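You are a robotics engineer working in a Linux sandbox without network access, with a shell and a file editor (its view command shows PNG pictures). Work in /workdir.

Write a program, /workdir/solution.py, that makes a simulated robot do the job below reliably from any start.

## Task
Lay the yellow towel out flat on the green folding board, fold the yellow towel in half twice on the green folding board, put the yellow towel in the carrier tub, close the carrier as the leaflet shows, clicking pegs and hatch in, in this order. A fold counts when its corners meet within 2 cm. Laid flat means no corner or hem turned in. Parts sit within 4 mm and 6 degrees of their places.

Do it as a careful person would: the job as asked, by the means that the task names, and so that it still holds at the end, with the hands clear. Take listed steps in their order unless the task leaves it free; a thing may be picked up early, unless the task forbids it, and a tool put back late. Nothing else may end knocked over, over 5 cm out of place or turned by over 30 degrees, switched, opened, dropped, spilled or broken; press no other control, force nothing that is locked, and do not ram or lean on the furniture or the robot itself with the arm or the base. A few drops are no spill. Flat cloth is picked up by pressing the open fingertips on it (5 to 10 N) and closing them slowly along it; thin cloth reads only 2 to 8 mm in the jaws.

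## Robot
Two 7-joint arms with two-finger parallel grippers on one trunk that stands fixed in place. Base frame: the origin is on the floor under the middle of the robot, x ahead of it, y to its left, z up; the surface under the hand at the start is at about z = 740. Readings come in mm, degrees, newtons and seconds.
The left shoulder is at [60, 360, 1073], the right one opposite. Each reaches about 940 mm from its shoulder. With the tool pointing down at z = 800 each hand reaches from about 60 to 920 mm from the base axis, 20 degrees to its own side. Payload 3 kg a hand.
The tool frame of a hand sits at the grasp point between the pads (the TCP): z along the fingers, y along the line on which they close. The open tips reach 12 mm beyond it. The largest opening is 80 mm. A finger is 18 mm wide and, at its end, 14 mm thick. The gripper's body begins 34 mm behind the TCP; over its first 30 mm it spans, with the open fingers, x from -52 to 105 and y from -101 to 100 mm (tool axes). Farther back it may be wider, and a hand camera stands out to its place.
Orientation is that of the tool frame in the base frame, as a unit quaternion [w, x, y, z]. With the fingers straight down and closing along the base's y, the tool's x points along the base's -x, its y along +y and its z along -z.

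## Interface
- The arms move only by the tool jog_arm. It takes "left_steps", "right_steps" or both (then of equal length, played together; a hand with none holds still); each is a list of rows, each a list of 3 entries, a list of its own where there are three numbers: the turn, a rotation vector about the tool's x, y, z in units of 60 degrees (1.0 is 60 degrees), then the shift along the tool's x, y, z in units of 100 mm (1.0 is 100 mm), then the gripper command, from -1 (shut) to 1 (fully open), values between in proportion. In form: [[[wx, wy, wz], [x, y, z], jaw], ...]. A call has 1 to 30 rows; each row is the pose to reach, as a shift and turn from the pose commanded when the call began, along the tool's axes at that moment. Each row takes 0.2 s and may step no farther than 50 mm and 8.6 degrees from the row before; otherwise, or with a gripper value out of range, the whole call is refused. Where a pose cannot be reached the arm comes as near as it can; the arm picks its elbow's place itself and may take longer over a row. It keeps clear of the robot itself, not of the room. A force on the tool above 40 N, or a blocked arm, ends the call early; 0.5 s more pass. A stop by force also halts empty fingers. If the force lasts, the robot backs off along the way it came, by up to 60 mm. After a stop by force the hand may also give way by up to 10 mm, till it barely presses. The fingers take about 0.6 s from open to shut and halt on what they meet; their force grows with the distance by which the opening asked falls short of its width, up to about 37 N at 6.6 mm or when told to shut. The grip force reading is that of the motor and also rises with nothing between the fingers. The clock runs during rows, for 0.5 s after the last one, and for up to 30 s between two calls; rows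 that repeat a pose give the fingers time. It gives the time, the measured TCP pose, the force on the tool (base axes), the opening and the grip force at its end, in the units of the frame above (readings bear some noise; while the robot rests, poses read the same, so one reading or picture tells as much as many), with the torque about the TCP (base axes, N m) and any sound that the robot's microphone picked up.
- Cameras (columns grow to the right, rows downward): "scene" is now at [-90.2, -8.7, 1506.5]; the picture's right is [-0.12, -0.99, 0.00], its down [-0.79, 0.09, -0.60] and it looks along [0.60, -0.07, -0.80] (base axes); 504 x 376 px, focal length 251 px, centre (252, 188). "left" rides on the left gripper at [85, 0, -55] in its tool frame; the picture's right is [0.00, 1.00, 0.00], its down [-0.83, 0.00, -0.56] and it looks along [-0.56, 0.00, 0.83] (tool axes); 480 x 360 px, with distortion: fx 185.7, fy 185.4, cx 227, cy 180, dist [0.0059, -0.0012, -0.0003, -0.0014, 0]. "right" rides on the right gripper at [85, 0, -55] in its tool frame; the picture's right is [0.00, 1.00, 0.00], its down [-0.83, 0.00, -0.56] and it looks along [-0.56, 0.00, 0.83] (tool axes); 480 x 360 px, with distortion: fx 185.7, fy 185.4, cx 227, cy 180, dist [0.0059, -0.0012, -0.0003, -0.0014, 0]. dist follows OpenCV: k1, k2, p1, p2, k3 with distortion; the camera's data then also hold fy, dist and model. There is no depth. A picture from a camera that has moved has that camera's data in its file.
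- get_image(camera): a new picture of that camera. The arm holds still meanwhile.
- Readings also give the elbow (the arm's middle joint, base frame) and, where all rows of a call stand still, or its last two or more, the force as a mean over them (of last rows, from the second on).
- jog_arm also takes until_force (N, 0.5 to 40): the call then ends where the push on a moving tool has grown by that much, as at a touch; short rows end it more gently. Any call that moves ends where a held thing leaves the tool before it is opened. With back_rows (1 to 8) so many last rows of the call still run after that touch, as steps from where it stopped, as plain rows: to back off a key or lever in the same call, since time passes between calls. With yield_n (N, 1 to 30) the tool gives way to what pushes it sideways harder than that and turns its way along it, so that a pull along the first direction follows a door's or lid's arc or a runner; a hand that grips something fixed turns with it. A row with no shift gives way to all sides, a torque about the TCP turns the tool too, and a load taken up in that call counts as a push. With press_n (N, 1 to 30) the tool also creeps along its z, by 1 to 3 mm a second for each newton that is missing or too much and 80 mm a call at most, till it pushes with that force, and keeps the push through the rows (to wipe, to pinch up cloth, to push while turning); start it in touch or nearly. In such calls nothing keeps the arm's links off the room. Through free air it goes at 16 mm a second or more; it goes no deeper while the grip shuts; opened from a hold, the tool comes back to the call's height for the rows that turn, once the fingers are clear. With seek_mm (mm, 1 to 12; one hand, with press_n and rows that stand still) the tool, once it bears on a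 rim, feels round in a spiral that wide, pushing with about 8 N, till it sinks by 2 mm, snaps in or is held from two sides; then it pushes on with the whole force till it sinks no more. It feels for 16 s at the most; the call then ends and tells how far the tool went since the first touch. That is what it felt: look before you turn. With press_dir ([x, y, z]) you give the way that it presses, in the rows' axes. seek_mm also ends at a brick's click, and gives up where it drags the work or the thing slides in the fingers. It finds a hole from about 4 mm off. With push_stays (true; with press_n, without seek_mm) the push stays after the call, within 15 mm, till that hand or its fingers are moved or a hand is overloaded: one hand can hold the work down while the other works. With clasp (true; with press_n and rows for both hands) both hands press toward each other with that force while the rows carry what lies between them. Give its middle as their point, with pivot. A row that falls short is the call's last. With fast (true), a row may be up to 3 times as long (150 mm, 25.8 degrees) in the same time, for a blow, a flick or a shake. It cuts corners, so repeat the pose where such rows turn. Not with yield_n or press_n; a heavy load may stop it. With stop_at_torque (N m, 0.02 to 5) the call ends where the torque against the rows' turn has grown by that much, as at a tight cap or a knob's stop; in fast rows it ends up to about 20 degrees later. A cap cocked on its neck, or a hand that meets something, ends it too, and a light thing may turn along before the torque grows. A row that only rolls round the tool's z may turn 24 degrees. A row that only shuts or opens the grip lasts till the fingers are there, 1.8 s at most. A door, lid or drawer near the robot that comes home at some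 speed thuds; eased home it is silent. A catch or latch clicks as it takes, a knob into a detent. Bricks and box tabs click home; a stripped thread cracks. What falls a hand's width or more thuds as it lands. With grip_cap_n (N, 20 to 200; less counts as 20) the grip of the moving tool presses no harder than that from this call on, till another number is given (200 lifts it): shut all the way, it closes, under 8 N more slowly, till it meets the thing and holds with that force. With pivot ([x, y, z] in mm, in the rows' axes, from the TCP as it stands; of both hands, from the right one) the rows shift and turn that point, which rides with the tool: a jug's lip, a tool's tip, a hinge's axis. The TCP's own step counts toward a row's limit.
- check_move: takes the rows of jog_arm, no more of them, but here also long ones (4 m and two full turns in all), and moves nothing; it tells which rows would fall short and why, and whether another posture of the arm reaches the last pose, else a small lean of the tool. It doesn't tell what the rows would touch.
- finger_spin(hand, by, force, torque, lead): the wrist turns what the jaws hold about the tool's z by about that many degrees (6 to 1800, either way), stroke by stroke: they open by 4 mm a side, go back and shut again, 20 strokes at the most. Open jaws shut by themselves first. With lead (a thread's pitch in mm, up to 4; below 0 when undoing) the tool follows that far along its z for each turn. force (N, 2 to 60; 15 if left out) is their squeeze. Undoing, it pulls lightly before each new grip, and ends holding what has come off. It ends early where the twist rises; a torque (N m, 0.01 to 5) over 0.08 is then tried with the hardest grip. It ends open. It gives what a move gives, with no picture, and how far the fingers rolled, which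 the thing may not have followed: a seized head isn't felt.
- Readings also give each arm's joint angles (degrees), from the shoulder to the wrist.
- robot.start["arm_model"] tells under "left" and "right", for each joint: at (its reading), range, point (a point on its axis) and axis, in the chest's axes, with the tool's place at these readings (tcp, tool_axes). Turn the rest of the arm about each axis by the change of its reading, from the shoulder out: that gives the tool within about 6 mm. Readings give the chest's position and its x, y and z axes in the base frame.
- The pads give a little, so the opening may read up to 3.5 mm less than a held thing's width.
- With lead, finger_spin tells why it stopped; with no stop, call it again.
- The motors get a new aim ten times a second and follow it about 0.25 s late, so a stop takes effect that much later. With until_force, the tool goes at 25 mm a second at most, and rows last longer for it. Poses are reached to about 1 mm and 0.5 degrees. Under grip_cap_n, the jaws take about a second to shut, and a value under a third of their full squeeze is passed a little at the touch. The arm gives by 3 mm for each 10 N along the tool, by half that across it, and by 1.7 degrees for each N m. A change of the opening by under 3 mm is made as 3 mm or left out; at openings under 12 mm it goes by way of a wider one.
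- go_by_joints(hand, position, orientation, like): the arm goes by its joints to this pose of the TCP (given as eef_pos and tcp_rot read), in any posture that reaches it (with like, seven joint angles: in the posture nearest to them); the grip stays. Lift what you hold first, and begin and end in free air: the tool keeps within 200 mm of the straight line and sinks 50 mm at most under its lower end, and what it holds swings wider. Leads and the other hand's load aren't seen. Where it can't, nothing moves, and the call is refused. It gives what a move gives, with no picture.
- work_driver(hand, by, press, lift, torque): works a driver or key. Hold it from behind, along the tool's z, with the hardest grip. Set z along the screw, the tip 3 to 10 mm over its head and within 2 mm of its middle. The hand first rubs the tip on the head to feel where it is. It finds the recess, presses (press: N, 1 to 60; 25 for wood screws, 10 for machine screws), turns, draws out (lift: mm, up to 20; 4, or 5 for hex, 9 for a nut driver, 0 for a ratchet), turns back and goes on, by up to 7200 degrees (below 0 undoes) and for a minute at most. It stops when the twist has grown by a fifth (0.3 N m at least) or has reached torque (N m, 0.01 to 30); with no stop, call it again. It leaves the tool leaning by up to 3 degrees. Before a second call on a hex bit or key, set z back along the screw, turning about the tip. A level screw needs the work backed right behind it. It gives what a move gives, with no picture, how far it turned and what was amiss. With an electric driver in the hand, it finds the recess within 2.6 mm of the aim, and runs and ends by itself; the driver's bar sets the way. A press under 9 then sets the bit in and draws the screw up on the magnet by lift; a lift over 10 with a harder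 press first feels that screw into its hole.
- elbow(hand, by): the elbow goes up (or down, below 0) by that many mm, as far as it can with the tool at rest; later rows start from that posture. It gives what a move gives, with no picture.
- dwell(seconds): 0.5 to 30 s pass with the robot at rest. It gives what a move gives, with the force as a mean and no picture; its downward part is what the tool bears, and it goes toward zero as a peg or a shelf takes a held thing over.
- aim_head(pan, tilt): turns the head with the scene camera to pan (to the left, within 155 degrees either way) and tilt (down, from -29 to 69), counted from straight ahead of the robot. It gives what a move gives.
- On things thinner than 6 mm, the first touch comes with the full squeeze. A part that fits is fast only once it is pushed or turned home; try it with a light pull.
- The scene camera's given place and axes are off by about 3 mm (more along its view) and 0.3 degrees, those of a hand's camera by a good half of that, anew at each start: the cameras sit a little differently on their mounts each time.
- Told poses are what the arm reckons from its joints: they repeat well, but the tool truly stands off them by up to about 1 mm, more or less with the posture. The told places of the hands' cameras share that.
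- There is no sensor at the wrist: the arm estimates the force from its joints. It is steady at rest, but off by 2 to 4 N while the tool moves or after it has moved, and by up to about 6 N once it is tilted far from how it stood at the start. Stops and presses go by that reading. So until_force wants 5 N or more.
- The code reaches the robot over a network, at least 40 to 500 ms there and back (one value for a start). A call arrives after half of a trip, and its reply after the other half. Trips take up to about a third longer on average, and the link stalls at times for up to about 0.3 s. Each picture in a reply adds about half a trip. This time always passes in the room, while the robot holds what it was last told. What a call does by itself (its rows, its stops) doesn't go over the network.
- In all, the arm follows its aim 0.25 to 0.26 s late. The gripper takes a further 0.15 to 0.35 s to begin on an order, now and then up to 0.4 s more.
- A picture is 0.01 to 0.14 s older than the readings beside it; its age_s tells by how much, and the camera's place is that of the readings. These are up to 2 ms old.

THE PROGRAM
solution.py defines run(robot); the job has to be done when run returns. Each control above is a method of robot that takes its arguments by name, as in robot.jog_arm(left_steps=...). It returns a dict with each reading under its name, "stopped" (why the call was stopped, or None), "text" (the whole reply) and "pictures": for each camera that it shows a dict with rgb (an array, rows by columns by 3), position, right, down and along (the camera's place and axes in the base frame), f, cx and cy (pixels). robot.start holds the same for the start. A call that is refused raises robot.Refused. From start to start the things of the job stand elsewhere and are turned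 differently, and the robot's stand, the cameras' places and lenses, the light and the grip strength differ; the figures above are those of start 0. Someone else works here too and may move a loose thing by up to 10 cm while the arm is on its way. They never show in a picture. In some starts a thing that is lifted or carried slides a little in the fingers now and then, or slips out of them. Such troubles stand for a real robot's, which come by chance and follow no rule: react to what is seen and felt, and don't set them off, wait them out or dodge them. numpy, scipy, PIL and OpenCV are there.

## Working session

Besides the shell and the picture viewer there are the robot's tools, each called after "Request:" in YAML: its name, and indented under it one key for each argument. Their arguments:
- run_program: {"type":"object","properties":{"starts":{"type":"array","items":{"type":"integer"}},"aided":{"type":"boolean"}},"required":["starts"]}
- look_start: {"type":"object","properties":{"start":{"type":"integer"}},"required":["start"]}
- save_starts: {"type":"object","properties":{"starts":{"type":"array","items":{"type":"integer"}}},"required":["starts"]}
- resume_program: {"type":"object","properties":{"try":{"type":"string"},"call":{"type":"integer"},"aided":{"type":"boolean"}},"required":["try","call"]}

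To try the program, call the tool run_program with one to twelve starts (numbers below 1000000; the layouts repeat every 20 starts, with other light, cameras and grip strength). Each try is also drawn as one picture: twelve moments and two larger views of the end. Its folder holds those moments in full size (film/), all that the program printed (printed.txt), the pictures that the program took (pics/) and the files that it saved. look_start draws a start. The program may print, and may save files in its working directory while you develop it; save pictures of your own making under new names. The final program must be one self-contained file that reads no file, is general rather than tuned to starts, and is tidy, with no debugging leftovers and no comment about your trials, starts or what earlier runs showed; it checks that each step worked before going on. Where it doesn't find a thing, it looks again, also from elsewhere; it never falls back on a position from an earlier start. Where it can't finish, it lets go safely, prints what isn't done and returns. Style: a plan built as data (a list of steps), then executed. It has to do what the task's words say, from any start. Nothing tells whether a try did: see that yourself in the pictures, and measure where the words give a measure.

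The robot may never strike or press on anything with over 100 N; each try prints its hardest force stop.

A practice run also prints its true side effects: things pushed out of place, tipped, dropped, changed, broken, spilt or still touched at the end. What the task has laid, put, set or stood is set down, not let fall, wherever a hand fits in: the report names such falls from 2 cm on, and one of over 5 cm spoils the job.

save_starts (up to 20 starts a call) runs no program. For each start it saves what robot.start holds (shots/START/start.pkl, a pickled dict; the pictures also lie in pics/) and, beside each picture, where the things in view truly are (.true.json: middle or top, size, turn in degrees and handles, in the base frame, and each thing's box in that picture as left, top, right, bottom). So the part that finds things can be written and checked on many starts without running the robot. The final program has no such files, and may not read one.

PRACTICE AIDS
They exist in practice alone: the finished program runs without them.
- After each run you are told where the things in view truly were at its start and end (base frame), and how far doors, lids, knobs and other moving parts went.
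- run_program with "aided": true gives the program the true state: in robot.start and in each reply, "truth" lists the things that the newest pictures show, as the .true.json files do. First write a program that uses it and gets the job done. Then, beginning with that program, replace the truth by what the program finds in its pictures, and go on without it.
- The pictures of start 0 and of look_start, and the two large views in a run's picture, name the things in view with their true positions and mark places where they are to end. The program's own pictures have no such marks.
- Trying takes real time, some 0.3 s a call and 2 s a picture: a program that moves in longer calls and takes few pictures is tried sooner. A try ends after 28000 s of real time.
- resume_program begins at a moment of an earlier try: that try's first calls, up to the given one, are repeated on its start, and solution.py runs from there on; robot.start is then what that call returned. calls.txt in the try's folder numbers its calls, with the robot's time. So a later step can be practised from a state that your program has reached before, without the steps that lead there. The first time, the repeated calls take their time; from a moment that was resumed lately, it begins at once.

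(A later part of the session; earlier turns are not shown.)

```bash
cd /workdir/dev; cat p4_robot.py p5_find.py
```

```text
# ---------------------------------------------------------------- moving

class Hands:
    """The two arms, moved in absolute poses and kept clear of the known things."""

    def __init__(self, robot):
        self.robot = robot
        self.reading = robot.start
        chest = frame(self.reading['chest position'], np.array(self.reading['chest axes'], float).T)
        self.arms = {hand: Arm(self.reading['arm_model'][hand], chest) for hand in HANDS}
        self.grip = dict.fromkeys(HANDS, OPEN)
        self.load = dict.fromkeys(HANDS, NO_LOAD)
        self.things = {}
        self.heard = ''

    def pose(self, hand):
        w, x, y, z = self.reading[hand + '_tcp_rot']
        return frame(self.reading[hand + '_eef_pos'], Rotation.from_quat([x, y, z, w]).as_matrix())

    def angles(self, hand):
        return np.array(self.reading[hand + '_joint angles'], float)

    def opening(self, hand):
        return self.reading[hand + '_opening']

    def force(self, hand):
        return np.array(self.reading[hand + '_contact_force'], float)

    def free(self):
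        return [hand for hand in HANDS if not len(self.load[hand])]

    def obstacles(self, without=()):
        boxes = [box(frame([0, 0, TABLE]), (230, -1500, -100), (1500, 1500, 0))]
        for name, pose in self.things.items():
            if name not in without:
                boxes += [box(pose, *corners) for corners in SHAPES[kind_of(name)]]
        return boxes

    def room(self, hand, angles, opening, without=(), load=None, margin=0.0):
        """Least distance of arm, hand and load from the obstacles, for each posture."""
        poses, links = self.arms[hand].links(angles)
        balls = np.vstack([hand_balls(opening, margin), self.load[hand] if load is None else load])
        return clearance(np.concatenate([posed(balls, poses), links], 1), self.obstacles(without))

    def rate(self, hand, courses, opening, without=()):
        """How awkward and how tight each course of poses is for the empty hand, and the posture to begin it in."""
        courses = np.asarray(courses)
        first, costs = self.arms[hand].postures(courses[:, 0])
        usable = np.flatnonzero(np.isfinite(costs))
        angles, room = first[usable], np.inf
        for poses in courses[usable % len(courses)].transpose(1, 0, 2, 3):
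            angles, strain = self.arms[hand].refine(poses, angles)
            costs[usable] = np.maximum(costs[usable], strain)
            room = np.minimum(room, self.room(hand, angles, opening, without, NO_LOAD, 16))
        costs[usable] += np.where(room < -14.5, np.inf, np.clip(-room, 0, None) ** 2 / 100)
        return easiest(first, costs)[::-1]

    def choose(self, hands, courses, opening, prices=0.0):
        """The best of some courses: the hand, the course's number and the posture to begin it in."""
        rated = {hand: self.rate(hand, courses, opening) for hand in hands}
        cost, hand, number = min((cost, hand, number) for hand in hands
                                 for number, cost in enumerate(rated[hand][0] + prices))
        if cost > 1.5: log('CHOOSE', hand, number, cost)
        if not np.isfinite(cost):
            raise Trouble(f'there is no room to work at {courses[0][0][:3, 3].round()}')
        return hand, number, rated[hand][1][number]

    def follow(self, paths, **options):
        """Play rows of (pose, opening) for one or both hands; tells why it stopped, if it did."""
        count = len(next(iter(paths.values())))
        origins = {hand: self.pose(hand) for hand in paths}
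        for first in range(0, count, 30):
            steps = {}
            for hand, path in paths.items():
                rows = path[first:first + 30]
                local = np.linalg.inv(origins[hand]) @ np.array([pose for pose, _ in rows])
                turns = np.degrees(Rotation.from_matrix(local[:, :3, :3]).as_rotvec()) / 60
                steps[hand + '_steps'] = [[spin.tolist(), (pose[:3, 3] / 100).tolist(), 2 * float(opening) / OPEN - 1]
                                          for spin, pose, (_, opening) in zip(turns, local, rows)]
                origins[hand], self.grip[hand] = rows[-1]
            self.reading = self.robot.jog_arm(**steps, **options)
            self.heard += str(self.reading.get('heard') or '')
            if self.reading['stopped']:
                return self.reading['stopped']
        return None

    def through(self, ways, step=40.0, opening=None, hold=0, **options):
        """Go along straight lines through lists of poses, the hands keeping pace."""
        here = {hand: self.pose(hand) for hand in ways}
        paths = {hand: [] for hand in ways}
        for goals in zip(*ways.values()):
            legs = list(zip(ways, goals))
            count = int(max(max(np.linalg.norm(goal[:3, 3] - here[hand][:3, 3]) / step,
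                                angle_between(here[hand], goal) / 8) for hand, goal in legs)) + 1
            for hand, goal in legs:
                grip = self.grip[hand] if opening is None else opening
                paths[hand] += [(blend(here[hand], goal, (row + 1) / count), grip) for row in range(count)]
                here[hand] = goal
        return self.follow({hand: path + path[-1:] * hold for hand, path in paths.items()}, **options)

    def move(self, hand, *poses, within=6.0, **options):
        """Go through the poses; being stopped on the way or falling short is trouble."""
        stopped = self.through({hand: poses}, **options)
        if stopped or np.linalg.norm((self.pose(hand) - poses[-1])[:3, 3]) > within:
            raise Trouble(f"the {hand} hand was {stopped or 'at the end of its reach'}")

    def jaws(self, hands, *openings, **options):
        return self.follow({hand: [(self.pose(hand), opening) for opening in openings] for hand in hands}, **options)

    def swing(self, hand, pose, angles, halvings=3):
        """Go by the joints to a pose in a given posture; in two halves where the way bends much or is refused."""
        postures = np.linspace(self.angles(hand), angles, 9)
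        path = self.arms[hand].forward(postures)[0]
        bow = path[:, :3, 3] - np.linspace(path[0], path[-1], 9)[:, :3, 3]
        if not halvings or np.linalg.norm(bow, axis=1).max() < 190 and path[:, 2, 3].min() > path[::8, 2, 3].min() - 40:
            x, y, z, w = Rotation.from_matrix(pose[:3, :3]).as_quat()
            try:
                self.reading = self.robot.go_by_joints(hand=hand, position=pose[:3, 3].tolist(),
                                                       orientation=[w, x, y, z], like=angles.tolist())
                if self.reading['stopped']:
                    raise Trouble(f"the {hand} hand was {self.reading['stopped']}")
                return
            except self.robot.Refused:
                if not halvings:
                    raise
        self.swing(hand, path[4], postures[4], halvings - 1)
        self.swing(hand, pose, angles, halvings - 1)

    def rises(self, hand, pose, posture):
        """The free poses straight above one, each with its price and its posture."""
        lifts = np.arange(0, max(1100 - pose[2, 3], 1), 17.0)
        poses = np.array([shifted(pose, lift * Z) for lift in lifts])
        postures, strain = self.arms[hand].refine(poses, np.tile(posture, (len(lifts), 1)), 8)
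        postures[0], strain[0] = posture, 0
        room = self.room(hand, postures, self.grip[hand])
        fine = np.logical_and.accumulate(room >= min(room[0], 5) - 2) & np.isfinite(strain)
        price = lifts + 4 * np.clip(CRUISE - poses[:, 2, 3], 0, None)
        return list(zip(price[fine], poses[fine], postures[fine]))

    def route(self, hand, goal, angles):
        """A clear swing to above a goal, roomy and short if may be: where to leave, where to arrive and how."""
        pairs = sorted(itertools.product(self.rises(hand, self.pose(hand), self.angles(hand))[::2],
                                         self.rises(hand, goal, angles)), key=lambda pair: pair[0][0] + pair[1][0])
        count = np.arange(24)
        for (gain, slack), ((_, leave, first), (_, arrive, last)) in itertools.product(((6, 2), (0, 6)), pairs):
            room = self.room(hand, np.linspace(first, last, len(count)), self.grip[hand])
            need = np.minimum(room[0] + gain * count, room[-1] + gain * count[::-1]) - slack
            if (room >= np.clip(need, 4, 30)).all():
                return leave, arrive, last
        return None

    def cross(self, hand, goal, angles=None):
        """Go up, across by the joints, and down to a pose; tells whether there was a way."""
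        strain = 0
        if angles is None:
            (angles,), (strain,) = self.arms[hand].solve([goal])
        route = np.isfinite(strain) and self.route(hand, goal, angles)
        if not route:
            return False
        leave, arrive, last = route
        if leave[2, 3] > self.pose(hand)[2, 3] + 3:
            self.move(hand, leave, within=40)
        try:
            self.swing(hand, arrive, last)
        except self.robot.Refused:
            log('   refused', arrive[:3, 3], last.round())
            return False
        if arrive[2, 3] > goal[2, 3] + 1:
            self.move(hand, goal, step=30)
        return True

    def lift_off(self):
        """Raise the hands that are down among the things."""
        for hand in HANDS:
            if self.pose(hand)[2, 3] < CRUISE:
                self.through({hand: [shifted(self.pose(hand), 30 * Z)]}, step=10)

    def rest_pose(self, hand):
        return frame([160, 960 * SIDE[hand], 1080], tool(80 * SIDE[hand]))

    def park(self, hand):
        if np.linalg.norm(self.pose(hand)[:3, 3] - self.rest_pose(hand)[:3, 3]) > 20:
            self.travel(hand, self.rest_pose(hand), alone=False)

    def travel(self, hand, goal, angles=None, opening=None, alone=True):
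        """Go through free air to a pose, if need be by way of a place above the table."""
        if alone:
            self.park(OTHER[hand])
        if opening is not None and abs(opening - self.grip[hand]) > 1:
            self.jaws([hand], opening)
        detours = [frame([x, y * SIDE[hand], z], tool(yaw * SIDE[hand])) for x, y, z, yaw in DETOURS]
        for detour in [None, *detours]:
            if (detour is None or self.cross(hand, detour)) and self.cross(hand, goal, angles):
                return
        raise Trouble(f'the {hand} hand finds no way to {goal[:3, 3].round()}')

    def viewpoint(self, target, distance, hands=HANDS, slant=0.0, without=(), yaws=range(-180, 180, 30)):
        """The hand, pose and posture that best show the target from that far, near that slant."""
        choices = lattice(yaws, (0, 17, CAMERA_LEAN, 50))
        poses, eyes = [], []
        for facing, lean in choices:
            rotation = tool(facing, lean - CAMERA_LEAN)
            eyes.append(target - distance * tool(facing, lean)[:, 2])
            poses.append(frame(eyes[-1] - rotation @ CAMERA_AT, rotation))
        sight = target + np.linspace(0.25, 1, 12)[None, :, None] * (np.array(eyes) - target)[:, None]
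        hidden = clearance(np.dstack([sight, np.full(sight.shape[:2], 15.0)]), self.obstacles(without)[1:]) < 0
        price = np.abs(choices[:, 0]) / 150 + np.abs(choices[:, 1] - slant) / 30 + 5 * hidden
        best = []
        for hand in hands:
            angles, strain = self.arms[hand].solve(poses)
            cost = price + strain + np.where(self.room(hand, angles, OPEN) < 20, np.inf, 0)
            cost += span(self.pose(hand)[:3, 3], target) / 1500
            best.append((cost.min(), hand, poses[cost.argmin()], angles[cost.argmin()]))
        cost, hand, pose, angles = min(best, key=lambda choice: choice[0])
        if not np.isfinite(cost):
            raise Trouble(f'no hand can look at {np.round(target)}')
        return hand, pose, angles


# ---------------------------------------------------------------- finding the rigid things

def upright(pose, z, yaw=None):
    return level(pose[0, 3], pose[1, 3], z, heading(pose[:, 0]) if yaw is None else yaw)


def best_fit(fits, least):
    """The pose that fits best, if it fits well enough."""
    pose, score = max(fits, key=lambda fit: fit[1], default=(None, 0))
    LASTSCORE[0] = score
    return pose if score >= least else None
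LASTSCORE=[0]


def fit_closely(picture, layer, edges, guess, reaches, wall=0.0):
    """Fit on the guess's level; a hand camera then gets to set the height too, as its own is a little off."""
    pose, agree = fit_edges(picture, layer, edges, guess, reaches, wall=wall)
    if picture.hand is not None and agree > 0.2:
        closer, better = fit_edges(picture, layer, edges, pose, reaches[-1:] * 2, (0, 1, 2, 5), wall)
        if abs(closer[2, 3] - pose[2, 3]) < 10:
            return closer, better
    return pose, agree


def find_board(picture, known=()):
    green = picture.colour('green').clip(0.2, 0.8)
    mask = cv2.dilate(((green > 0.5) | (picture.colour('yellow') > 0.6)).astype(np.uint8), np.ones((3, 3))) > 0
    guesses = [*known, *(upright(patch, TABLE, wrap(heading(patch[:, 0]) + 90, 180))
                         for patch in picture.patches(mask, BOARD_TOP, (380, 600), (270, 450)))]
    edges = rectangle(150, 205, 16, 10, corner=10)
    return best_fit([fit_closely(picture, green, edges, guess, reaches, 16)
                     for guess in guesses for reaches in ((40, 14, 6), (14, 6))], 0.5)


def find_tub(picture, known=()):
    patches = picture.patches(picture.colour('blue') > 0.5, TABLE + 40, (200, 450), (160, 330))
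    guesses = [*known, *(upright(patch, TABLE) for patch in patches)]
    edges = rectangle(128, 98, 62, 6, corner=8)
    edges = edges[np.abs(edges[:, 1]) > 24]
    return best_fit([fit_closely(picture, picture.mix(-1, 0, 1), edges, guess, reaches, 62)
                     for guess in guesses for reaches in ((40, 14, 5), (14, 5))], 0.5)


def find_cover(picture, known=()):
    """From the blue handle, then the two round holes, then the slots."""
    holes = np.vstack([circle(85, 13.25, PLATE, 18, -1), circle(-80, 24, PLATE, 30, -1)])
    slots = np.vstack([rectangle(28, 2, PLATE, 14, (x, side * y), outward=-1)
                       for x in (-75, 0, 75) for side in (-1, 1) for y in (48, 60, 72)])
    handle = rectangle(7, 35, 110, 4, corner=2)
    guesses, fits = list(known), []
    for z in {TABLE, known[0][2, 3]} if known else COVER_LEVELS:
        for patch in picture.patches(picture.colour('blue') > 0.5, z + 100, (55, 130), (8, 70)):
            guess = upright(patch, z, heading(patch[:, 0]) + 90)
            guesses.append(fit_edges(picture, picture.mix(-1, 0, 1), handle, guess, (10, 5), wall=9)[0])
    for guess in guesses:
        for end in (guess, guess @ level(0, 0, 0, 180)):
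            pose, agree = fit_edges(picture, picture.light, holes, end, (14, 6))
            if picture.hand is not None and agree > 0.3:
                pose, agree = fit_closely(picture, picture.light, np.vstack([holes, slots]), pose, (3.5, 2.5))
            fits.append((pose, agree))
    return best_fit(fits, 0.6)


def find_leaflet(picture, known=()):
    """The sheet's frame, from the tub drawn for its first step and then from its outline."""
    width, height = SHEET
    edges = rectangle(height / 2, width / 2, 0, 12, middle=(height / 2, 0), corner=10)
    drawn = np.array([height / 2 + 45, 145, 0])
    lean = turn(Y, SHEET_LEAN - 90)
    patches = picture.patches(picture.colour('blue') > 0.6, TABLE + (lean @ drawn)[2], (55, 130), (40, 100))
    guesses = [*known, *(frame(patch[:3, 3] - lean @ drawn, lean) for patch in patches)]
    return best_fit([fit_edges(picture, picture.light, edges, guess, (25, 12, 8)) for guess in guesses], 0.5)


def find_block(picture, kind, known=()):
    _, (half_x, half_y, top) = SHAPES[kind][0]
    wood = picture.colour('wood')
    wood = np.where(wood < 1.9, wood, 0).clip(0, 0.8)
    if kind == 'bottle-block':
        wood = np.maximum(wood, picture.colour('lime').clip(0, 0.8))
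    solid = cv2.morphologyEx((wood > 0.5).astype(np.uint8), cv2.MORPH_OPEN, np.ones((3, 3))) > 0
    patches = picture.patches(solid, TABLE + top / 2, (2 * half_x - 15, 2 * half_x + 22), (2 * half_y - 10, 105))
    edges = rectangle(half_x, half_y, top, 6, corner=3)
    return best_fit([fit_edges(picture, wood, edges, guess, (12, 6), wall=top)
                     for guess in [*known, *(upright(patch, TABLE) for patch in patches)]], 0.6)


def part_masks(picture, kind):
    """Where a small part of that kind surely is, and from 0 to 1 how much of each pixel shows one."""
    if kind == 'peg':
        red = picture.colour('red') * (picture.chroma @ [1, 0.85] > 0)
        return (red > 0.42) & (picture.mix(1, -1, 0) > 32), np.clip((red - 0.1) / 0.75, 0, 1)
    green = np.clip((picture.colour('lime') - 0.2) / 0.55, 0, 1)
    if kind == 'hatch':
        return green > 0.6, green
    tint = cv2.GaussianBlur(picture.chroma, (0, 0), 0.6)
    pale = tint[..., 1] - tint[..., 0]
    pale -= np.median(pale[np.abs(pale) < 0.1])
    pale *= (pale < 0.55) & (tint[..., 1] > -0.04)
    both = np.maximum(np.clip((pale - 0.04) / 0.08, 0, 1), green).astype(np.float32)
    return pale > 0.1, cv2.morphologyEx(both, cv2.MORPH_CLOSE, np.ones((3, 3)))


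def lying(x, y, z, yaw):
    """A turned body with its tip toward yaw and its x up."""
    return frame([x, y, z], turn(Z, yaw) @ turn(Y, -90))


def fit_part(picture, mask, kind, guess, turns=(0,)):
    """Fit a lying or standing part on the level of the guess; a lying bottle must show its green cap."""
    x, y, z = guess[:3, 3]
    if abs(guess[2, 2]) > 0.7:
        profile = PROFILES[kind][-2:] if kind == 'bottle' else PROFILES[kind]
        return fit_shape(picture, mask, profile, lambda at: frame([*at, z], guess[:3, :3]), [(x, y)], (4, 4))
    guesses = [(x, y, heading(-guess[:, 2]) + by) for by in turns]
    profile = PROFILES[kind][2:] if kind == 'bottle' else PROFILES[kind]
    pose, overlap = fit_shape(picture, mask, profile, lambda at: lying(at[0], at[1], z, at[2]), guesses, (4, 4, 15))
    if kind == 'bottle':
        cap = picture.sample(picture.colour('lime'), carry(pose, [lattice([0, 6, 12], [-6, 0, 6], [-35, -38, -41])]))
        overlap -= 0.2 * np.clip(1 - np.nansum(cap) / cap.size / 0.4, 0, 1)
    return pose, overlap


def stances(kind, floor):
    """The ways in which a part can rest on a thing, as poses above its top."""
    if kind == 'hatch':
        return [frame([0, 0, 19.5])]
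    if floor == kind + '-block':
        return [frame([0, 0, 8.5 if kind == 'peg' else 42])]
    return [lying(0, 0, RADII[kind], 0)] + [frame([0, 0, 8.5], turn(X, 180))] * (kind == 'peg')


class Eyes:
    """The cameras, and the places of the things as they show them."""

    def __init__(self, robot, hands):
        self.robot, self.hands, self.things = robot, hands, hands.things
        self.white = {}
        self.mounts = {hand: [] for hand in HANDS}

    def take(self, camera):
        raw = self.robot.get_image(camera=camera)['pictures'][camera]
        held = (self.hands.pose(camera), self.hands.opening(camera)) if camera in HANDS else ()
        picture = Picture(raw, self.white.get(camera), *held)
        self.white[camera] = picture.white
        if held:
            mount = picture.place_by_pads() if picture.opening > OPEN - 1 else None
            if mount is not None:
                self.mounts[camera].append(mount)
            picture.mask_hand()
            if self.mounts[camera]:
                picture.position += picture.hand[:3, :3] @ (np.median(self.mounts[camera], 0) - CAMERA_AT)
        return picture

    def overviews(self, head):
        """Pictures of the whole table: from the head, then from the hands at more and more places."""
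        if head:
            for hand in HANDS:
                self.hands.park(hand)
            yield self.take('scene')
        for x, y, yaw in ((480, 230, 0), (620, 400, -30), (620, 60, 0), (420, 450, 0)):
            for hand in self.hands.free():
                rotation = tool(yaw * SIDE[hand], 20 - CAMERA_LEAN)
                self.hands.travel(hand, frame([x, y * SIDE[hand], 1120] - rotation @ CAMERA_AT, rotation), opening=OPEN)
                yield self.take(hand)

    def tops(self):
        """The heights of the level tops on which something may rest."""
        return {'table': TABLE, **{name: pose[2, 3] + SHAPES[name][0][1][2] for name, pose in self.things.items()
                                   if name in ('board', 'cover', 'peg-block', 'bottle-block')}}

    def floor(self, point):
        """The name of the highest top at a place."""
        over = [(z, name) for name, z in self.tops().items() if name == 'table'
                or (np.abs(carry(np.linalg.inv(self.things[name]), point)[:2]) < SHAPES[name][0][1][:2]).all()]
        return max(over)[1]

    def in_sight(self, picture, point, without):
        sight = point + np.outer(np.arange(15, 300, 8), unit(picture.position - point))
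        return clearance(np.hstack([sight, np.zeros((len(sight), 1))])[None], self.hands.obstacles(without))[0] > -4

    def find_part(self, picture, name, known):
        kind = kind_of(name)
        core, mask = part_masks(picture, kind)
        fits = [fit_part(picture, mask, kind, pose) for pose in known]
        sizes = {'peg': ((9, 55), (6, 42)), 'hatch': ((45, 90), (35, 75)), 'bottle': ((32, 135), (25, 70))}[kind]
        for floor, z in self.tops().items():
            for stance in stances(kind, floor):
                for patch in picture.patches(core, z + stance[2, 3], *sizes):
                    if self.floor(patch[:3, 3]) == floor and self.in_sight(picture, patch[:3, 3], [name]):
                        for end in (0, 180)[:1 + (abs(stance[2, 2]) < 0.7)]:
                            guess = patch @ frame([0, 0, 0], turn(Z, end) @ stance[:3, :3])
                            fits.append(fit_part(picture, mask, kind, guess, range(-75, 90, 25)))
        others = [pose for other, pose in self.things.items() if other != name and kind_of(other) == kind]
        fits = [(pose, overlap - 0.1 * (pose[2, 2] < -0.7) - 0.1 * any(span(pose[:3, 3], old[:3, 3]) > 40 for old in known))
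                for pose, overlap in fits if all(span(pose[:3, 3], other[:3, 3]) > 18 for other in others)]
        return best_fit(fits, 0.45 if picture.hand is None else 0.55)

    def find(self, picture, name):
        """Note a thing's place if the picture shows it."""
        known = [self.things[name]] if name in self.things else []
        seen = picture.seen
        if name != 'leaflet' and 'leaflet' in self.things:
            sheet = lattice(np.linspace(22, 300, 20), np.linspace(-205, 205, 30), [0])
            picture.seen = seen & ~picture.cover_up(carry(self.things['leaflet'], sheet), 0)
        if kind_of(name) in PROFILES:
            pose = self.find_part(picture, name, known)
        elif name == 'cover':
            pose = find_cover(picture, known)
        elif name.endswith('block'):
            pose = find_block(picture, name, known)
        else:
            pose = {'board': find_board, 'tub': find_tub, 'leaflet': find_leaflet}[name](picture, known)
        picture.seen = seen
        if pose is not None and name in ('board', 'tub', 'cover'):
            rest = min(COVER_LEVELS if name == 'cover' else [TABLE], key=lambda z: abs(z - pose[2, 3]))
            pose = upright(pose, rest) if abs(rest - pose[2, 3]) < 4 or name != 'cover' else pose
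        if pose is not None:
            self.things[name] = pose
            if name == 'cover' and pose[2, 3] == TABLE + SEAT:
                self.things['tub'] = upright(pose, TABLE, wrap(heading(pose[:, 0]), 180))
        return pose is not None

    def survey(self, needed, wanted=(), head=True):
        """Look over the table till all that is needed has been seen."""
        missing = set(needed)
        for count, picture in enumerate(self.overviews(head)):
            for name in (*wanted, *needed):
                if (name in missing or name in wanted) and self.find(picture, name):
                    missing.discard(name)
            if not missing and (count >= 2 or not wanted):
                return
        raise Trouble(f"not to be seen: {', '.join(sorted(missing))}")

    def take_stock(self):
        self.survey(['board', 'tub', 'cover'], ['leaflet', 'peg-block', 'bottle-block', *list(HOMES)[1:]])

    def shift_of(self, name):
        """How a large thing has been moved since it was looked at, as far as the head can tell."""
        before = self.things[name]
        if not self.find(self.take('scene'), name) or span(self.things[name][:3, 3], before[:3, 3]) < 20:
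            self.things[name] = before
        return self.things[name] @ np.linalg.inv(before)

    def look(self, name, hands=None):
        """Look at a thing from close by, searching for it first if it is not where it was."""
        distance, height = {'board': (330, 16), 'tub': (230, 62), 'cover': (230, PLATE)}.get(name, (180, 0))
        for attempt in range(4):
            if name in self.things:
                before = self.things[name][:3, 3]
                hand, pose, angles = self.hands.viewpoint(before + height * Z, distance, hands or self.hands.free(),
                                                          slant=0 if height else 17, without=[name])
                self.hands.travel(hand, pose, angles, opening=OPEN)
                if self.find(self.take(hand), name):
                    if span(self.things[name][:3, 3], before) < 45:
                        return self.things[name]
                    continue
            self.survey([name], head=attempt == 0)
        raise Trouble(f'the {name} cannot be made out')
```

```bash
cd /workdir/dev; cat p6_towel.py
```

```text
# ---------------------------------------------------------------- the towel

LONG, WIDE, LAYER = 356.0, 258.0, 3.7
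STRIPE, STRIPE_PITCH = 16.0, 60.0
WHITE_HEM, YELLOW_HEM = -5.0, 7.0
HIDDEN_AHEAD, UPPER_LEFT = -5.0, 11.0
STOW_WIDE = 62.0

End = collections.namedtuple('End', 'corner ahead inside')


def tip(points, direction):
    """The corner of a patch that juts out farthest in a direction."""
    depths = points @ direction
    return points[depths > depths.max() - 4].mean(0) + 2.5 * direction


class Outline:
    """The towel from above. Sides: near, right, far, left; corner i begins side i, counter-clockwise."""

    def __init__(self, picture, name, base, z):
        """name and base are the name and the frame of the dark thing on which the towel lies."""
        steps = np.arange(-320.0, 320.0)
        local = lattice(steps, steps, [z - base[2, 3]]).reshape(len(steps), len(steps), 3)
        grid = carry(base, local)
        ground = picture.colour('green' if name == 'board' else 'blue')
        ground, yellow, red, warmth = (picture.sample(layer, grid) for layer in
                                       (ground, picture.colour('yellow'), picture.rgb[..., 0], picture.chroma @ [1, -1]))
        ground = (ground > 0.6) & (np.abs(local[..., :2]) < np.add(SHAPES[name][0][1][:2], 20)).all(-1)
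        ground, core = (cv2.morphologyEx(mask.astype(np.uint8), cv2.MORPH_OPEN, np.ones((4, 4)))
                        for mask in (ground, yellow > 0.62))
        if min(core.sum(), ground.sum()) < 4000:
            raise Trouble(f'the towel is not to be seen on the {name}')
        ground = cv2.erode(cv2.fillConvexPoly(ground, cv2.convexHull(cv2.findNonZero(ground)), 1), np.ones((5, 5)))
        red = np.nan_to_num(red)
        red *= cv2.blur(core.astype(np.float32), (91, 91)) / (cv2.blur(red * core, (91, 91)) + 1e-3)
        beside = (cv2.dilate(core, np.ones((53, 1))) > 0) & (warmth > 0.09) & (np.abs(yellow - 0.36) > 0.09)
        cloth = (core > 0) | (red > 0.68) & (beside | (ground > 0))
        cloth = cv2.morphologyEx(cloth.astype(np.uint8), cv2.MORPH_OPEN, np.ones((3, 7)))
        _, labels = cv2.connectedComponents(cv2.morphologyEx(cloth, cv2.MORPH_CLOSE, np.ones((9, 7))))
        mask = (labels == np.bincount(labels[core > 0]).argmax()).astype(np.uint8)
        rim = tuple(max(cv2.findContours(mask, cv2.RETR_EXTERNAL, cv2.CHAIN_APPROX_NONE)[0], key=len)[:, 0, ::-1].T)
        self.eye = picture.position
        self.points, self.yellow, self.rim = grid[mask > 0], core[mask > 0] > 0, grid[rim]
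        self.hidden = (cv2.dilate(np.isnan(yellow).astype(np.uint8), np.ones((7, 7)))[rim] > 0).mean()
        shade = cv2.morphologyEx(cv2.blur(red, (5, 5)), cv2.MORPH_BLACKHAT, np.ones((1, 31)))
        shade = np.clip(shade - 0.08, 1e-6, None) * cv2.erode(mask, np.ones((15, 15)))
        self.ridge = np.tensordot(shade, grid, 2) / max(shade.sum(), 1e-9)
        yaw = heading(base[:, 0])
        yaw += wrap(cv2.minAreaRect(self.rim[:, :2].astype(np.float32))[2] - yaw, 90)
        self.normals = np.array([toward(yaw + 180 + 90 * side) for side in range(4)])
        self.ahead, self.left = self.normals[2:]
        self.diagonals = unit(self.normals + np.roll(self.normals, 1, 0))
        self.corners = np.array([tip(self.points, diagonal) for diagonal in self.diagonals])
        self.blunt = (self.points @ self.diagonals.T > (self.corners * self.diagonals).sum(1) - 20).sum(0) / 400
        self.centre = at_height((self.rim @ self.normals.T).max(0) @ self.normals / 2, z)

    def lengths(self):
        return np.linalg.norm(np.roll(self.corners, -1, 0) - self.corners, axis=1)

    def along(self, side, share):
        return self.corners[side] * (1 - share) + self.corners[(side + 1) % 4] * share

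    def raised(self, points, z):
        """Where points truly are if they lie at that height."""
        return self.eye + (points - self.eye) * (z - self.eye[2]) / (self.centre[2] - self.eye[2])

    def flap(self):
        """For a corner that is turned in: where it lies and where it belongs. None if there is none."""
        corner = self.blunt.argmax()
        neighbour, way = self.corners[3 - corner], self.normals[0 if corner < 2 else 2]
        offsets = self.rim - neighbour
        side = offsets[(np.abs(offsets @ way - 55) < 35) & (np.abs(offsets @ self.left) < 25)]
        slope = np.polyfit(side @ way, side @ self.left, 1)[0] if len(side) > 30 else 0
        proper = neighbour + WIDE * unit(way + slope * self.left)
        distances = np.linalg.norm(self.raised(self.rim, BOARD_TOP + 11) - proper, axis=1)
        if self.blunt[corner] < 1.7 or distances.min() < 22:
            return None
        inward = unit(self.rim[distances < distances.min() + 6].mean(0) - proper)
        return proper + (2 * distances.min() - 14) * inward, proper

    def misplacement(self, side):
        """How the two corners of a side would have to move to make a true rectangle with the opposite side."""
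        ends, across = self.corners[[side, side - 3]], self.corners[[side - 1, side - 2]]
        return across + (WIDE, LONG)[side % 2] * np.cross(unit(across[1] - across[0]), Z) - ends

    def end(self, end, hem, z):
        """The top layer at the left (0) or right (1) near corner, by its stripes; hem is where its first one begins.

        Gives its corner, and how far that lies ahead of and inside the layer under it.
        """
        out = self.normals[3 - 2 * end]
        depths, inside = self.points @ self.ahead, (self.corners[end] - self.points) @ out

        def matches(edge, chosen, depth):
            behind = depths[chosen] - edge
            return ((behind - hem) % STRIPE_PITCH < STRIPE) != self.yellow[chosen], (behind > 1) & (behind < depth)

        strip, near = (inside > 20) & (inside < 38), inside < 38
        edge = max(depths[strip].min() + np.arange(-6, 40, 0.5),
                   key=lambda edge: np.logical_and(*matches(edge, strip, 90)).sum())
        agree, band = matches(edge, near, 33)
        columns = np.histogram(inside[near][agree & band], np.arange(-12, 39, 2))[0]
        top = 38 - 2 * np.clip(columns / 32 - 1, 0, 0.7).sum() / 0.7
        outer = 38 - band.sum() / 32
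        corner = self.corners[end] + (edge - self.corners[end] @ self.ahead) * self.ahead - top * out
        corner, shown = self.raised(corner, z), edge - np.percentile(depths[near & self.yellow], 0.5) + 4
        hidden = HIDDEN_AHEAD if depths[strip].max() - edge < WIDE / 2 + 10 else -26.0
        return End(corner, shown if shown > 0 else hidden, (self.corners[end] - corner) @ out - outer)


def arc(start, end, height, count):
    return [start + (end - start) * (1 - np.cos(angle)) / 2 + height * np.sin(angle) * Z
            for angle in np.linspace(0, np.pi, count + 1)[1:]]


def lay(start, way, drop, count):
    """Points along which hanging cloth is drawn out as it is lowered."""
    return [start + way * (share + np.sin(share * np.pi / 2)) / 2 - drop * share * Z
            for share in np.linspace(0, 1, count + 1)[1:]]


class Towel:
    """Smoothing, folding and stowing the towel."""

    def __init__(self, hands, eyes):
        self.hands, self.eyes, self.things = hands, eyes, hands.things
        self.place = self.shape = self.ends = self.aim = None

    def look(self, layers, base='board', hands=HANDS, whole=True):
        """The outline from straight above, with nothing of it behind the fingers."""
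        z = (BOARD_TOP if base == 'board' else TABLE + 4) + LAYER * layers
        for attempt in range(3):
            place, self.place = self.things[base][:3, 3] if self.place is None else self.place, None
            height = {1: 290, 2: 220, 4: 200}[layers] + 40 * attempt
            views = []
            for lean in (16, 23, 30):
                rotation = tool(0, lean - CAMERA_LEAN)
                eye = at_height(place, z + height) - 1.3 * height * np.tan(np.radians(lean - 14)) * X
                views.append(frame(eye - rotation @ CAMERA_AT, rotation))
            hand, number, angles = self.hands.choose(hands, [[view] for view in views], OPEN, np.arange(3) / 3)
            self.hands.travel(hand, views[number], angles, OPEN, alone=whole)
            picture = self.eyes.take(hand)
            self.eyes.find(picture, base)
            shape = self.shape = Outline(picture, base, self.things[base], z)
            self.place = shape.centre
            log('SHAPE', shape.corners[:, :2].round().astype(int), 'len', shape.lengths().round().astype(int), 'blunt', shape.blunt, 'hid', shape.hidden * 100, 'area', len(shape.points) / 1000)
            self.eyes.robot.towel()
            if shape.hidden < 0.02 or not whole:
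                return shape
        raise Trouble('the towel cannot be seen whole')

    def postures(self, hands, points, closing, opening, **options):
        """Choose the hand and how it faces for work along some points, with the jaws closing that way (or any)."""
        yaws = range(-135, 181, 45) if closing is None else heading(closing) + np.array([-90, 90])
        choices = lattice(yaws, (0, -12, 12))
        turns = [tool(yaw, lean) for yaw, lean in choices]
        courses = [[frame(point, rotation) for point in [points[0] + 45 * Z, *points]] for rotation in turns]
        hand, number, angles = self.hands.choose(hands, courses, opening, np.abs(choices[:, 1]) / 8)
        self.hands.travel(hand, courses[number][0], angles, opening, **options)
        return hand, turns[number]

    def press(self, poses, force):
        """Put the open fingertips on the cloth."""
        if self.hands.through({hand: [shifted(pose, 4 * Z)] for hand, pose in poses.items()}, step=14):
            raise Trouble('something is in the way above the towel')
        self.hands.follow({hand: [(self.hands.pose(hand), self.hands.grip[hand])] * 6 for hand in poses}, press_n=force)

    def gather(self, paths, force):
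        """Shut the jaws along the cloth; a stop on the way only means that the cloth gave."""
        for _ in range(5):
            if not self.hands.follow(paths, press_n=force):
                return
            widest = max(self.hands.opening(hand) for hand in paths)
            for hand, path in paths.items():
                path = [row for row in path if row[1] < widest - 1] or path[-3:]
                paths[hand] = [(shifted(pose, (self.hands.pose(hand) - path[0][0])[2, 3] * Z), opening)
                               for pose, opening in path]

    def pinch(self, poses, force):
        self.press(poses, force)
        openings = [*np.arange(self.hands.grip[next(iter(poses))] - 3.5, 0, -3.5), 0, 0, 0, 0]
        self.gather({hand: [(self.hands.pose(hand), opening) for opening in openings] for hand in poses}, force)

    def check_hold(self, hands, least):
        if any(self.hands.opening(hand) < least for hand in hands):
            raise Trouble('the towel is not in the jaws')

    def sweep(self, ways):
        """Carry cloth through points, one row for each."""
        stopped = self.hands.follow({hand: [(frame(point, rotation), 0) for point in points]
                                     for hand, (points, rotation) in ways.items()})
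        if stopped:
            raise Trouble(f'with the towel, the hand was {stopped}')

    def let_go(self, hands, openings, away=0.0):
        self.hands.jaws(hands, *openings)
        self.hands.through({hand: [shifted(self.hands.pose(hand), away + rise * Z) for rise in (30, 70)]
                            for hand in hands}, step=15)

    def drag(self, ways, opening, layers):
        """Slide the top layer under the fingertips; each way is a start, a shift and how the jaws lie."""
        poses, shifts = {}, {}
        for hands, (start, shift, closing) in ways.items():
            start = at_height(start, BOARD_TOP + layers * LAYER + TIP)
            hand, rotation = self.postures(hands, [start, start + shift], closing, opening, alone=len(ways) == 1)
            poses[hand], shifts[hand] = frame(start, rotation), shift
        self.press(poses, 6)
        self.hands.through({hand: [shifted(self.hands.pose(hand), shifts[hand])] for hand in poses}, step=5, press_n=6)
        self.hands.through({hand: [shifted(self.hands.pose(hand), 45 * Z)] for hand in poses}, step=15)

    def pull(self, shape, side, shift):
        """Drag a side by its middle; the first part of the way only takes up slack."""
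        out = shape.normals[side]
        log('PULL', side, shift)
        self.drag({HANDS: (shape.along(side, 0.5) - 14 * out, shift + 5 * out, np.cross(Z, out))}, OPEN, 1)

    def turn_out(self, point, proper):
        """Pinch a corner that is turned in and lay it in its place."""
        out = unit(proper - point)
        start = at_height(point + 12.5 * out, BOARD_TOP + 2 * LAYER + TIP)
        way = proper - point - 33 * out
        log('FLAP', point, proper)
        hand, rotation = self.postures(HANDS, [start, start + way + 10 * Z], out, 34)
        self.pinch({hand: frame(start, rotation)}, 6)
        start = self.hands.pose(hand)[:3, 3]
        if self.hands.opening(hand) > 1.2:
            rises = ((0, 25), (0.5, 55), (1, 10))
            self.hands.through({hand: [frame(start + share * way + rise * Z, rotation) for share, rise in rises]}, step=15)
        self.let_go([hand], [40] * 4, 10 * out)

    def iron(self, shape, corner):
        """Stroke a corner outward just above the cloth, and press out the kink that the pinch has left."""
        out = shape.diagonals[corner]
        start, end = (at_height(shape.corners[corner] - inset * out, BOARD_TOP + LAYER + TIP + 2) for inset in (50, 15))
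        hand, rotation = self.postures(HANDS, [start, end], np.cross(Z, out), 0)
        self.hands.through({hand: [frame(start, rotation)]}, step=10, until_force=6)
        self.hands.through({hand: [frame(end, rotation)]}, step=6)
        self.hands.jaws([hand], *[0] * 8, press_n=6)
        self.hands.through({hand: [shifted(self.hands.pose(hand), 45 * Z)]}, step=15, opening=12)

    def smooth(self, shape, short):
        """Draw out the rucks across a side that falls short of its length, toward the end that they are nearer."""
        side = short.argmax()
        end = max((side - 1) % 4, (side + 1) % 4, key=lambda end: (shape.ridge - shape.centre) @ shape.normals[end])
        if short[side - 2] > 18:
            return self.pull(shape, end, min(shape.misplacement(end), key=np.linalg.norm))
        end = max((side - 1) % 4, (side + 1) % 4, key=lambda end: self.lag(shape, side, end))
        corner = end if end == (side + 1) % 4 else side
        log('CORNER', corner, end, short[side])
        self.drag({HANDS: (shape.corners[corner] - 36 * shape.diagonals[corner],
                           short[side] * shape.normals[end], None)}, 8, 1)

    def lag(self, shape, side, end):
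        """How far the corner between a side and an end lags behind the rest of that end."""
        corner = end if end == (side + 1) % 4 else side
        return np.percentile(shape.rim @ shape.normals[end], 96) - shape.corners[corner] @ shape.normals[end]

    def lay_flat(self):
        pinched = set()
        for _ in range(12):
            shape = self.look(1)
            flap, short = shape.flap(), np.array([LONG, WIDE, LONG, WIDE]) - shape.lengths()
            local = carry(np.linalg.inv(self.things['board']), shape.corners)[:, :2]
            room = np.array(SHAPES['board'][0][1][:2])
            inward = np.clip(-room - local.min(0), 0, None) - np.clip(local.max(0) - room, 0, None)
            if flap:
                self.turn_out(*flap)
                pinched.add(shape.blunt.argmax())
            elif pinched:
                self.iron(shape, pinched.pop())
            elif short.max() > 9:
                self.smooth(shape, short)
            elif np.abs(inward).max() > 10:
                shift = self.things['board'][:3, :2] @ inward
                self.pull(shape, (shape.normals @ shift).argmax(), shift)
            else:
                return
        raise Trouble('the towel does not come to lie flat')

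    def end_poses(self, edge, inward, rotation, layers, wide, most):
        """The closing of a grasp over an edge: the inner finger pins the stack, the outer one shoves from the board."""
        thick, side = layers * LAYER + 0.2, np.sign(rotation[:, 1] @ inward)
        inner = at_height(edge + (wide - 9) * inward, BOARD_TOP + thick)
        rows = []
        for opening in [*np.arange(wide, 0, -3.5), 0, 0, 0]:
            gap = max(opening, 16 + 2 * layers)
            rolled = turn(np.cross(inward, Z), min(most, np.degrees(np.arcsin(thick / (gap + 14))))) @ rotation
            rows.append((frame(inner - rolled @ [0, side * gap / 2, TIP], rolled), opening))
        return rows

    def take_edge(self, hands, edge, inward, layers, wide, most, sequels):
        """Grasp all layers at an edge; sequels gives, for a way of facing, the courses that the hand may take next."""
        choices = []
        for lean, side in lattice((0, -8, 8), (-90, 90)):
            rotation = tool(heading(inward) + side, lean)
            rows = self.end_poses(edge, inward, rotation, layers, wide, most)
            grasp = [shifted(rows[at][0], lift * Z) for at, lift in ((0, 50), (0, 4), (-1, 4))]
            choices += [([*grasp, *sequel], abs(lean) / 5, rows, rotation) for sequel in sequels(rotation)]
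        courses, prices, _, _ = zip(*choices)
        hand, number, angles = self.hands.choose(hands, courses, 40, np.array(prices))
        course, _, rows, rotation = choices[number]
        self.hands.travel(hand, course[0], angles, wide)
        self.press({hand: rows[0][0]}, 7)
        sunk = (self.hands.pose(hand) - rows[0][0])[2, 3] * Z
        self.gather({hand: [(shifted(pose, sunk), opening) for pose, opening in rows[1:]]}, 7)
        self.check_hold([hand], 1.5 * layers)
        return hand, rotation, course[3:]

    def fold_once(self):
        """Lift the towel by its long middle line with both hands, and lay the two hanging halves down together."""
        shape = self.shape
        board, ahead, left = self.things['board'], shape.ahead, shape.left
        points = {LEFT: shape.along(3, 0.5) - 28 * left, RIGHT: shape.along(1, 0.5) + 28 * left}
        points = {hand: at_height(point, BOARD_TOP + LAYER + TIP) for hand, point in points.items()}
        move = at_height(carry(board, [np.clip(550 - board[0, 3], 40, 100), 24, 0]) - shape.centre, 0)
        turns = {hand: self.postures([hand], [point, point + move + 6 * Z], ahead, 44, alone=False)[1]
                 for hand, point in points.items()}
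        self.pinch({hand: frame(point, turns[hand]) for hand, point in points.items()}, 7)
        self.check_hold(HANDS, 3)
        ways = {}
        for hand, point in points.items():
            start = self.hands.pose(hand)[:3, 3]
            top = at_height(point + move - 138 * ahead + 1.5 * SIDE[hand] * left, BOARD_TOP + TIP + 142)
            touched = top + 35 * ahead - 29 * Z
            ways[hand] = ([*np.linspace(start, start + 142 * Z, 8)[1:], *np.linspace(start + 142 * Z, top, 7)[1:],
                           *np.linspace(top, touched, 5)[1:], *lay(touched, 110 * ahead, 103, 14)], turns[hand])
        self.sweep(ways)
        self.let_go(HANDS, (12, 24, 36, 36, 36))
        self.place = shape.centre + move - WIDE / 4 * ahead

    def even_up(self):
        """Slide the corners of the upper layer onto those of the lower one.

        The upper layer will be the inner one of the next fold and come out too long; half of that is shared out now.
        """
        for _ in range(6):
            shape = self.look(2)
            ends = self.ends = [shape.end(end, WHITE_HEM, BOARD_TOP + z) for end, z in enumerate((18, 9.5))]
            log('LAYERS', *[x for end in ends for x in (end.corner[:2], end.ahead, end.inside)])
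            if shape.lengths()[[1, 3]].max() > 0.75 * WIDE:
                raise Trouble('the towel has not been folded')
            aheads = [-end.ahead * (abs(end.ahead) > 9) for end in ends]
            across = 0 if aheads[1] else UPPER_LEFT - ends[1].inside
            if abs(across) < 4 and not any(aheads):
                return
            self.drag({(hand,): (end.corner + 30 * shape.ahead - 26 * SIDE[hand] * shape.left,
                                 1.08 * (across * shape.left + ahead * shape.ahead), shape.ahead)
                       for hand, end, ahead in zip(HANDS, ends, aheads)}, 16, 2)
        raise Trouble('the corners of the first fold do not meet')

    def right_edge(self):
        """Where the once-folded towel is taken for the second fold."""
        corner = self.ends[1].corner - self.ends[1].inside * self.shape.left
        return corner + 56 * unit(at_height(self.shape.corners[2] - corner, 0))

    def in_the_way(self):
        """The things that the hand would meet when it takes the right end."""
        rows = self.end_poses(self.right_edge(), self.shape.left, tool(heading(self.shape.ahead)), 2, 60, 13)
        balls = posed(hand_balls(40), [pose for pose, _ in rows])
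        return [name for name, pose in self.things.items() if name != 'board'
                and clearance(balls, [box(pose, *corners) for corners in SHAPES[kind_of(name)]]).min() < 8]

    def fold_twice(self):
        """Take both layers at the right end, and lay that end on the left one."""
        hands, (left, right), edge = self.hands, self.ends, self.right_edge()
        inward = unit(at_height(left.corner - right.corner, 0))
        ahead = np.cross(inward, Z)
        self.aim = left.corner - left.ahead / 2 * ahead - (UPPER_LEFT + 3) * inward
        goal = at_height(self.aim + 56 * ahead - 50 * inward, BOARD_TOP + 36)
        log('AIM', left.corner[:2], left.ahead, self.aim[:2])
        hand, rotation, _ = self.take_edge([RIGHT], edge, inward, 2, 60, 13, lambda rotation: [[frame(goal, rotation)]])
        start = hands.pose(hand)[:3, 3] + 18 * Z
        hands.move(hand, frame(start, rotation), step=5)
        self.check_hold([hand], 5)
        self.sweep({hand: (arc(start, goal, 108, 24), rotation)})
        self.let_go([hand], (20, 35, 45, 45, 45))
        self.place = self.aim + WIDE / 4 * ahead - LONG / 4 * inward

    def match_corners(self):
        """See that the top corner lies on the others, and slide it there if it does not."""
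        for attempt in range(5):
            shape = self.look(4)
            excess = np.abs(shape.lengths() - np.tile([LONG, WIDE], 2) / 2).max()
            if excess > 45:
                raise Trouble('the towel has not been folded twice')
            top = shape.end(0, YELLOW_HEM, BOARD_TOP + 22)
            miss = at_height(self.aim - top.corner, 0)
            log('TOP', *top, 'miss', miss)
            moved_whole = np.linalg.norm(miss) > 35 and excess < 20
            if moved_whole or np.linalg.norm(miss) < 6 + attempt:
                return
            self.drag({HANDS: (top.corner + 40 * shape.ahead - 36 * shape.left, miss + 2 * unit(miss), shape.ahead)}, 16, 4)
        raise Trouble('the corners of the second fold do not meet')

    def stow(self):
        """Take the towel by the closed crease, far from its corners, and draw it out on the floor of the tub."""
        hands, tub = self.hands, self.eyes.look('tub')
        shape = self.look(4)
        inward, edge = shape.left, shape.along(1, 0.5)
        edge = edge + ((shape.rim - edge)[np.abs((shape.rim - edge) @ shape.ahead) < 12] @ inward).min() * inward
        edge = shape.raised(edge, BOARD_TOP + 12)
        held = at_height(edge + (STOW_WIDE - 18) * inward, TABLE + 37)
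        hang = ((shape.corners - held) @ inward).max() + 8

        def sequels(rotation):
            for spin in (-90, 90):
                quarter = turn(Z, heading(tub[:, 0]) + spin - heading(shape.ahead))
                end = at_height(tub[:3, 3] + quarter @ (held - shape.centre), held[2])
                top = at_height(end + (hang - 20) * quarter @ inward, TABLE + TIP + 12 + hang)
                yield [frame(point + 50 * Z, quarter @ rotation) for point in (top, end)]

        hand, rotation, course = self.take_edge(HANDS, edge, inward, 4, STOW_WIDE, 20, sequels)
        top, end = (shifted(pose, -50 * Z) for pose in course)
        log('STOW', hang, top[:3, 3], end[:3, 3], hand, rotation[:, 2] * 100); self.snap(hand, 'shut')
        start = hands.pose(hand)[:3, 3]
        hands.move(hand, *(frame(start + share * hang * inward + up * (hang + 80) * Z, rotation)
                           for share, up in ((0.03, 0.12), (0.3, 0.4), (0.55, 0.65), (0.7, 1))), step=12)
        self.check_hold([hand], 5); self.snap(hand, 'high')
        hands.move(hand, shifted(top, 80 * Z), step=20, hold=3, within=15)
        change = self.eyes.shift_of('tub')
        self.eyes.robot.towel(); log('SHIFT', change[:2, 3])
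        top, end = change @ top, change @ end
        hands.move(hand, shifted(top, 80 * Z), top, step=12, within=15)
        rotation, top, end = top[:3, :3], top[:3, 3], end[:3, 3]
        touched = top + 0.25 * at_height(end - top, 0) - 0.2 * hang * Z
        self.sweep({hand: ([*np.linspace(top, touched, 6)[1:],
                            *lay(touched, at_height(end - touched, 0), (touched - end)[2], 14)], rotation)})
        self.snap(hand, 'laid')
        self.let_go([hand], (25, 35, 45, 55, 60, 60))
        self.place = self.things['tub'][:3, 3]

    def snap(self, hand, tag):
        self.eyes.robot.get_image(camera=hand); log('SNAP', tag); self.eyes.robot.towel()

    def check_stowed(self):
        shape = self.look(4, 'tub')
        _, (*half, rim) = SHAPES['tub'][0]
        local = carry(np.linalg.inv(self.things['tub']), shape.raised(shape.points[shape.yellow], TABLE + rim))
        log('INTUB', np.abs(local[:, :2]).max(0))
        if (np.abs(local[:, :2]) > np.subtract(half, 8)).any(1).sum() > 60:
            raise Trouble('the towel does not lie in the tub')

    def release(self):
        """Lower what cloth a hand still holds, and open it."""
        hands = self.hands
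        shut = [hand for hand in hands.free() if hands.grip[hand] < 10]
        holding = [hand for hand in shut if hands.opening(hand) > 1.2]
        if holding:
            hands.through({hand: [shifted(hands.pose(hand), min(BOARD_TOP + 36 - hands.pose(hand)[2, 3], 0) * Z)]
                           for hand in holding}, step=6, until_force=8)
        if shut:
            self.let_go(shut, (15, 30, 40, 40))
```

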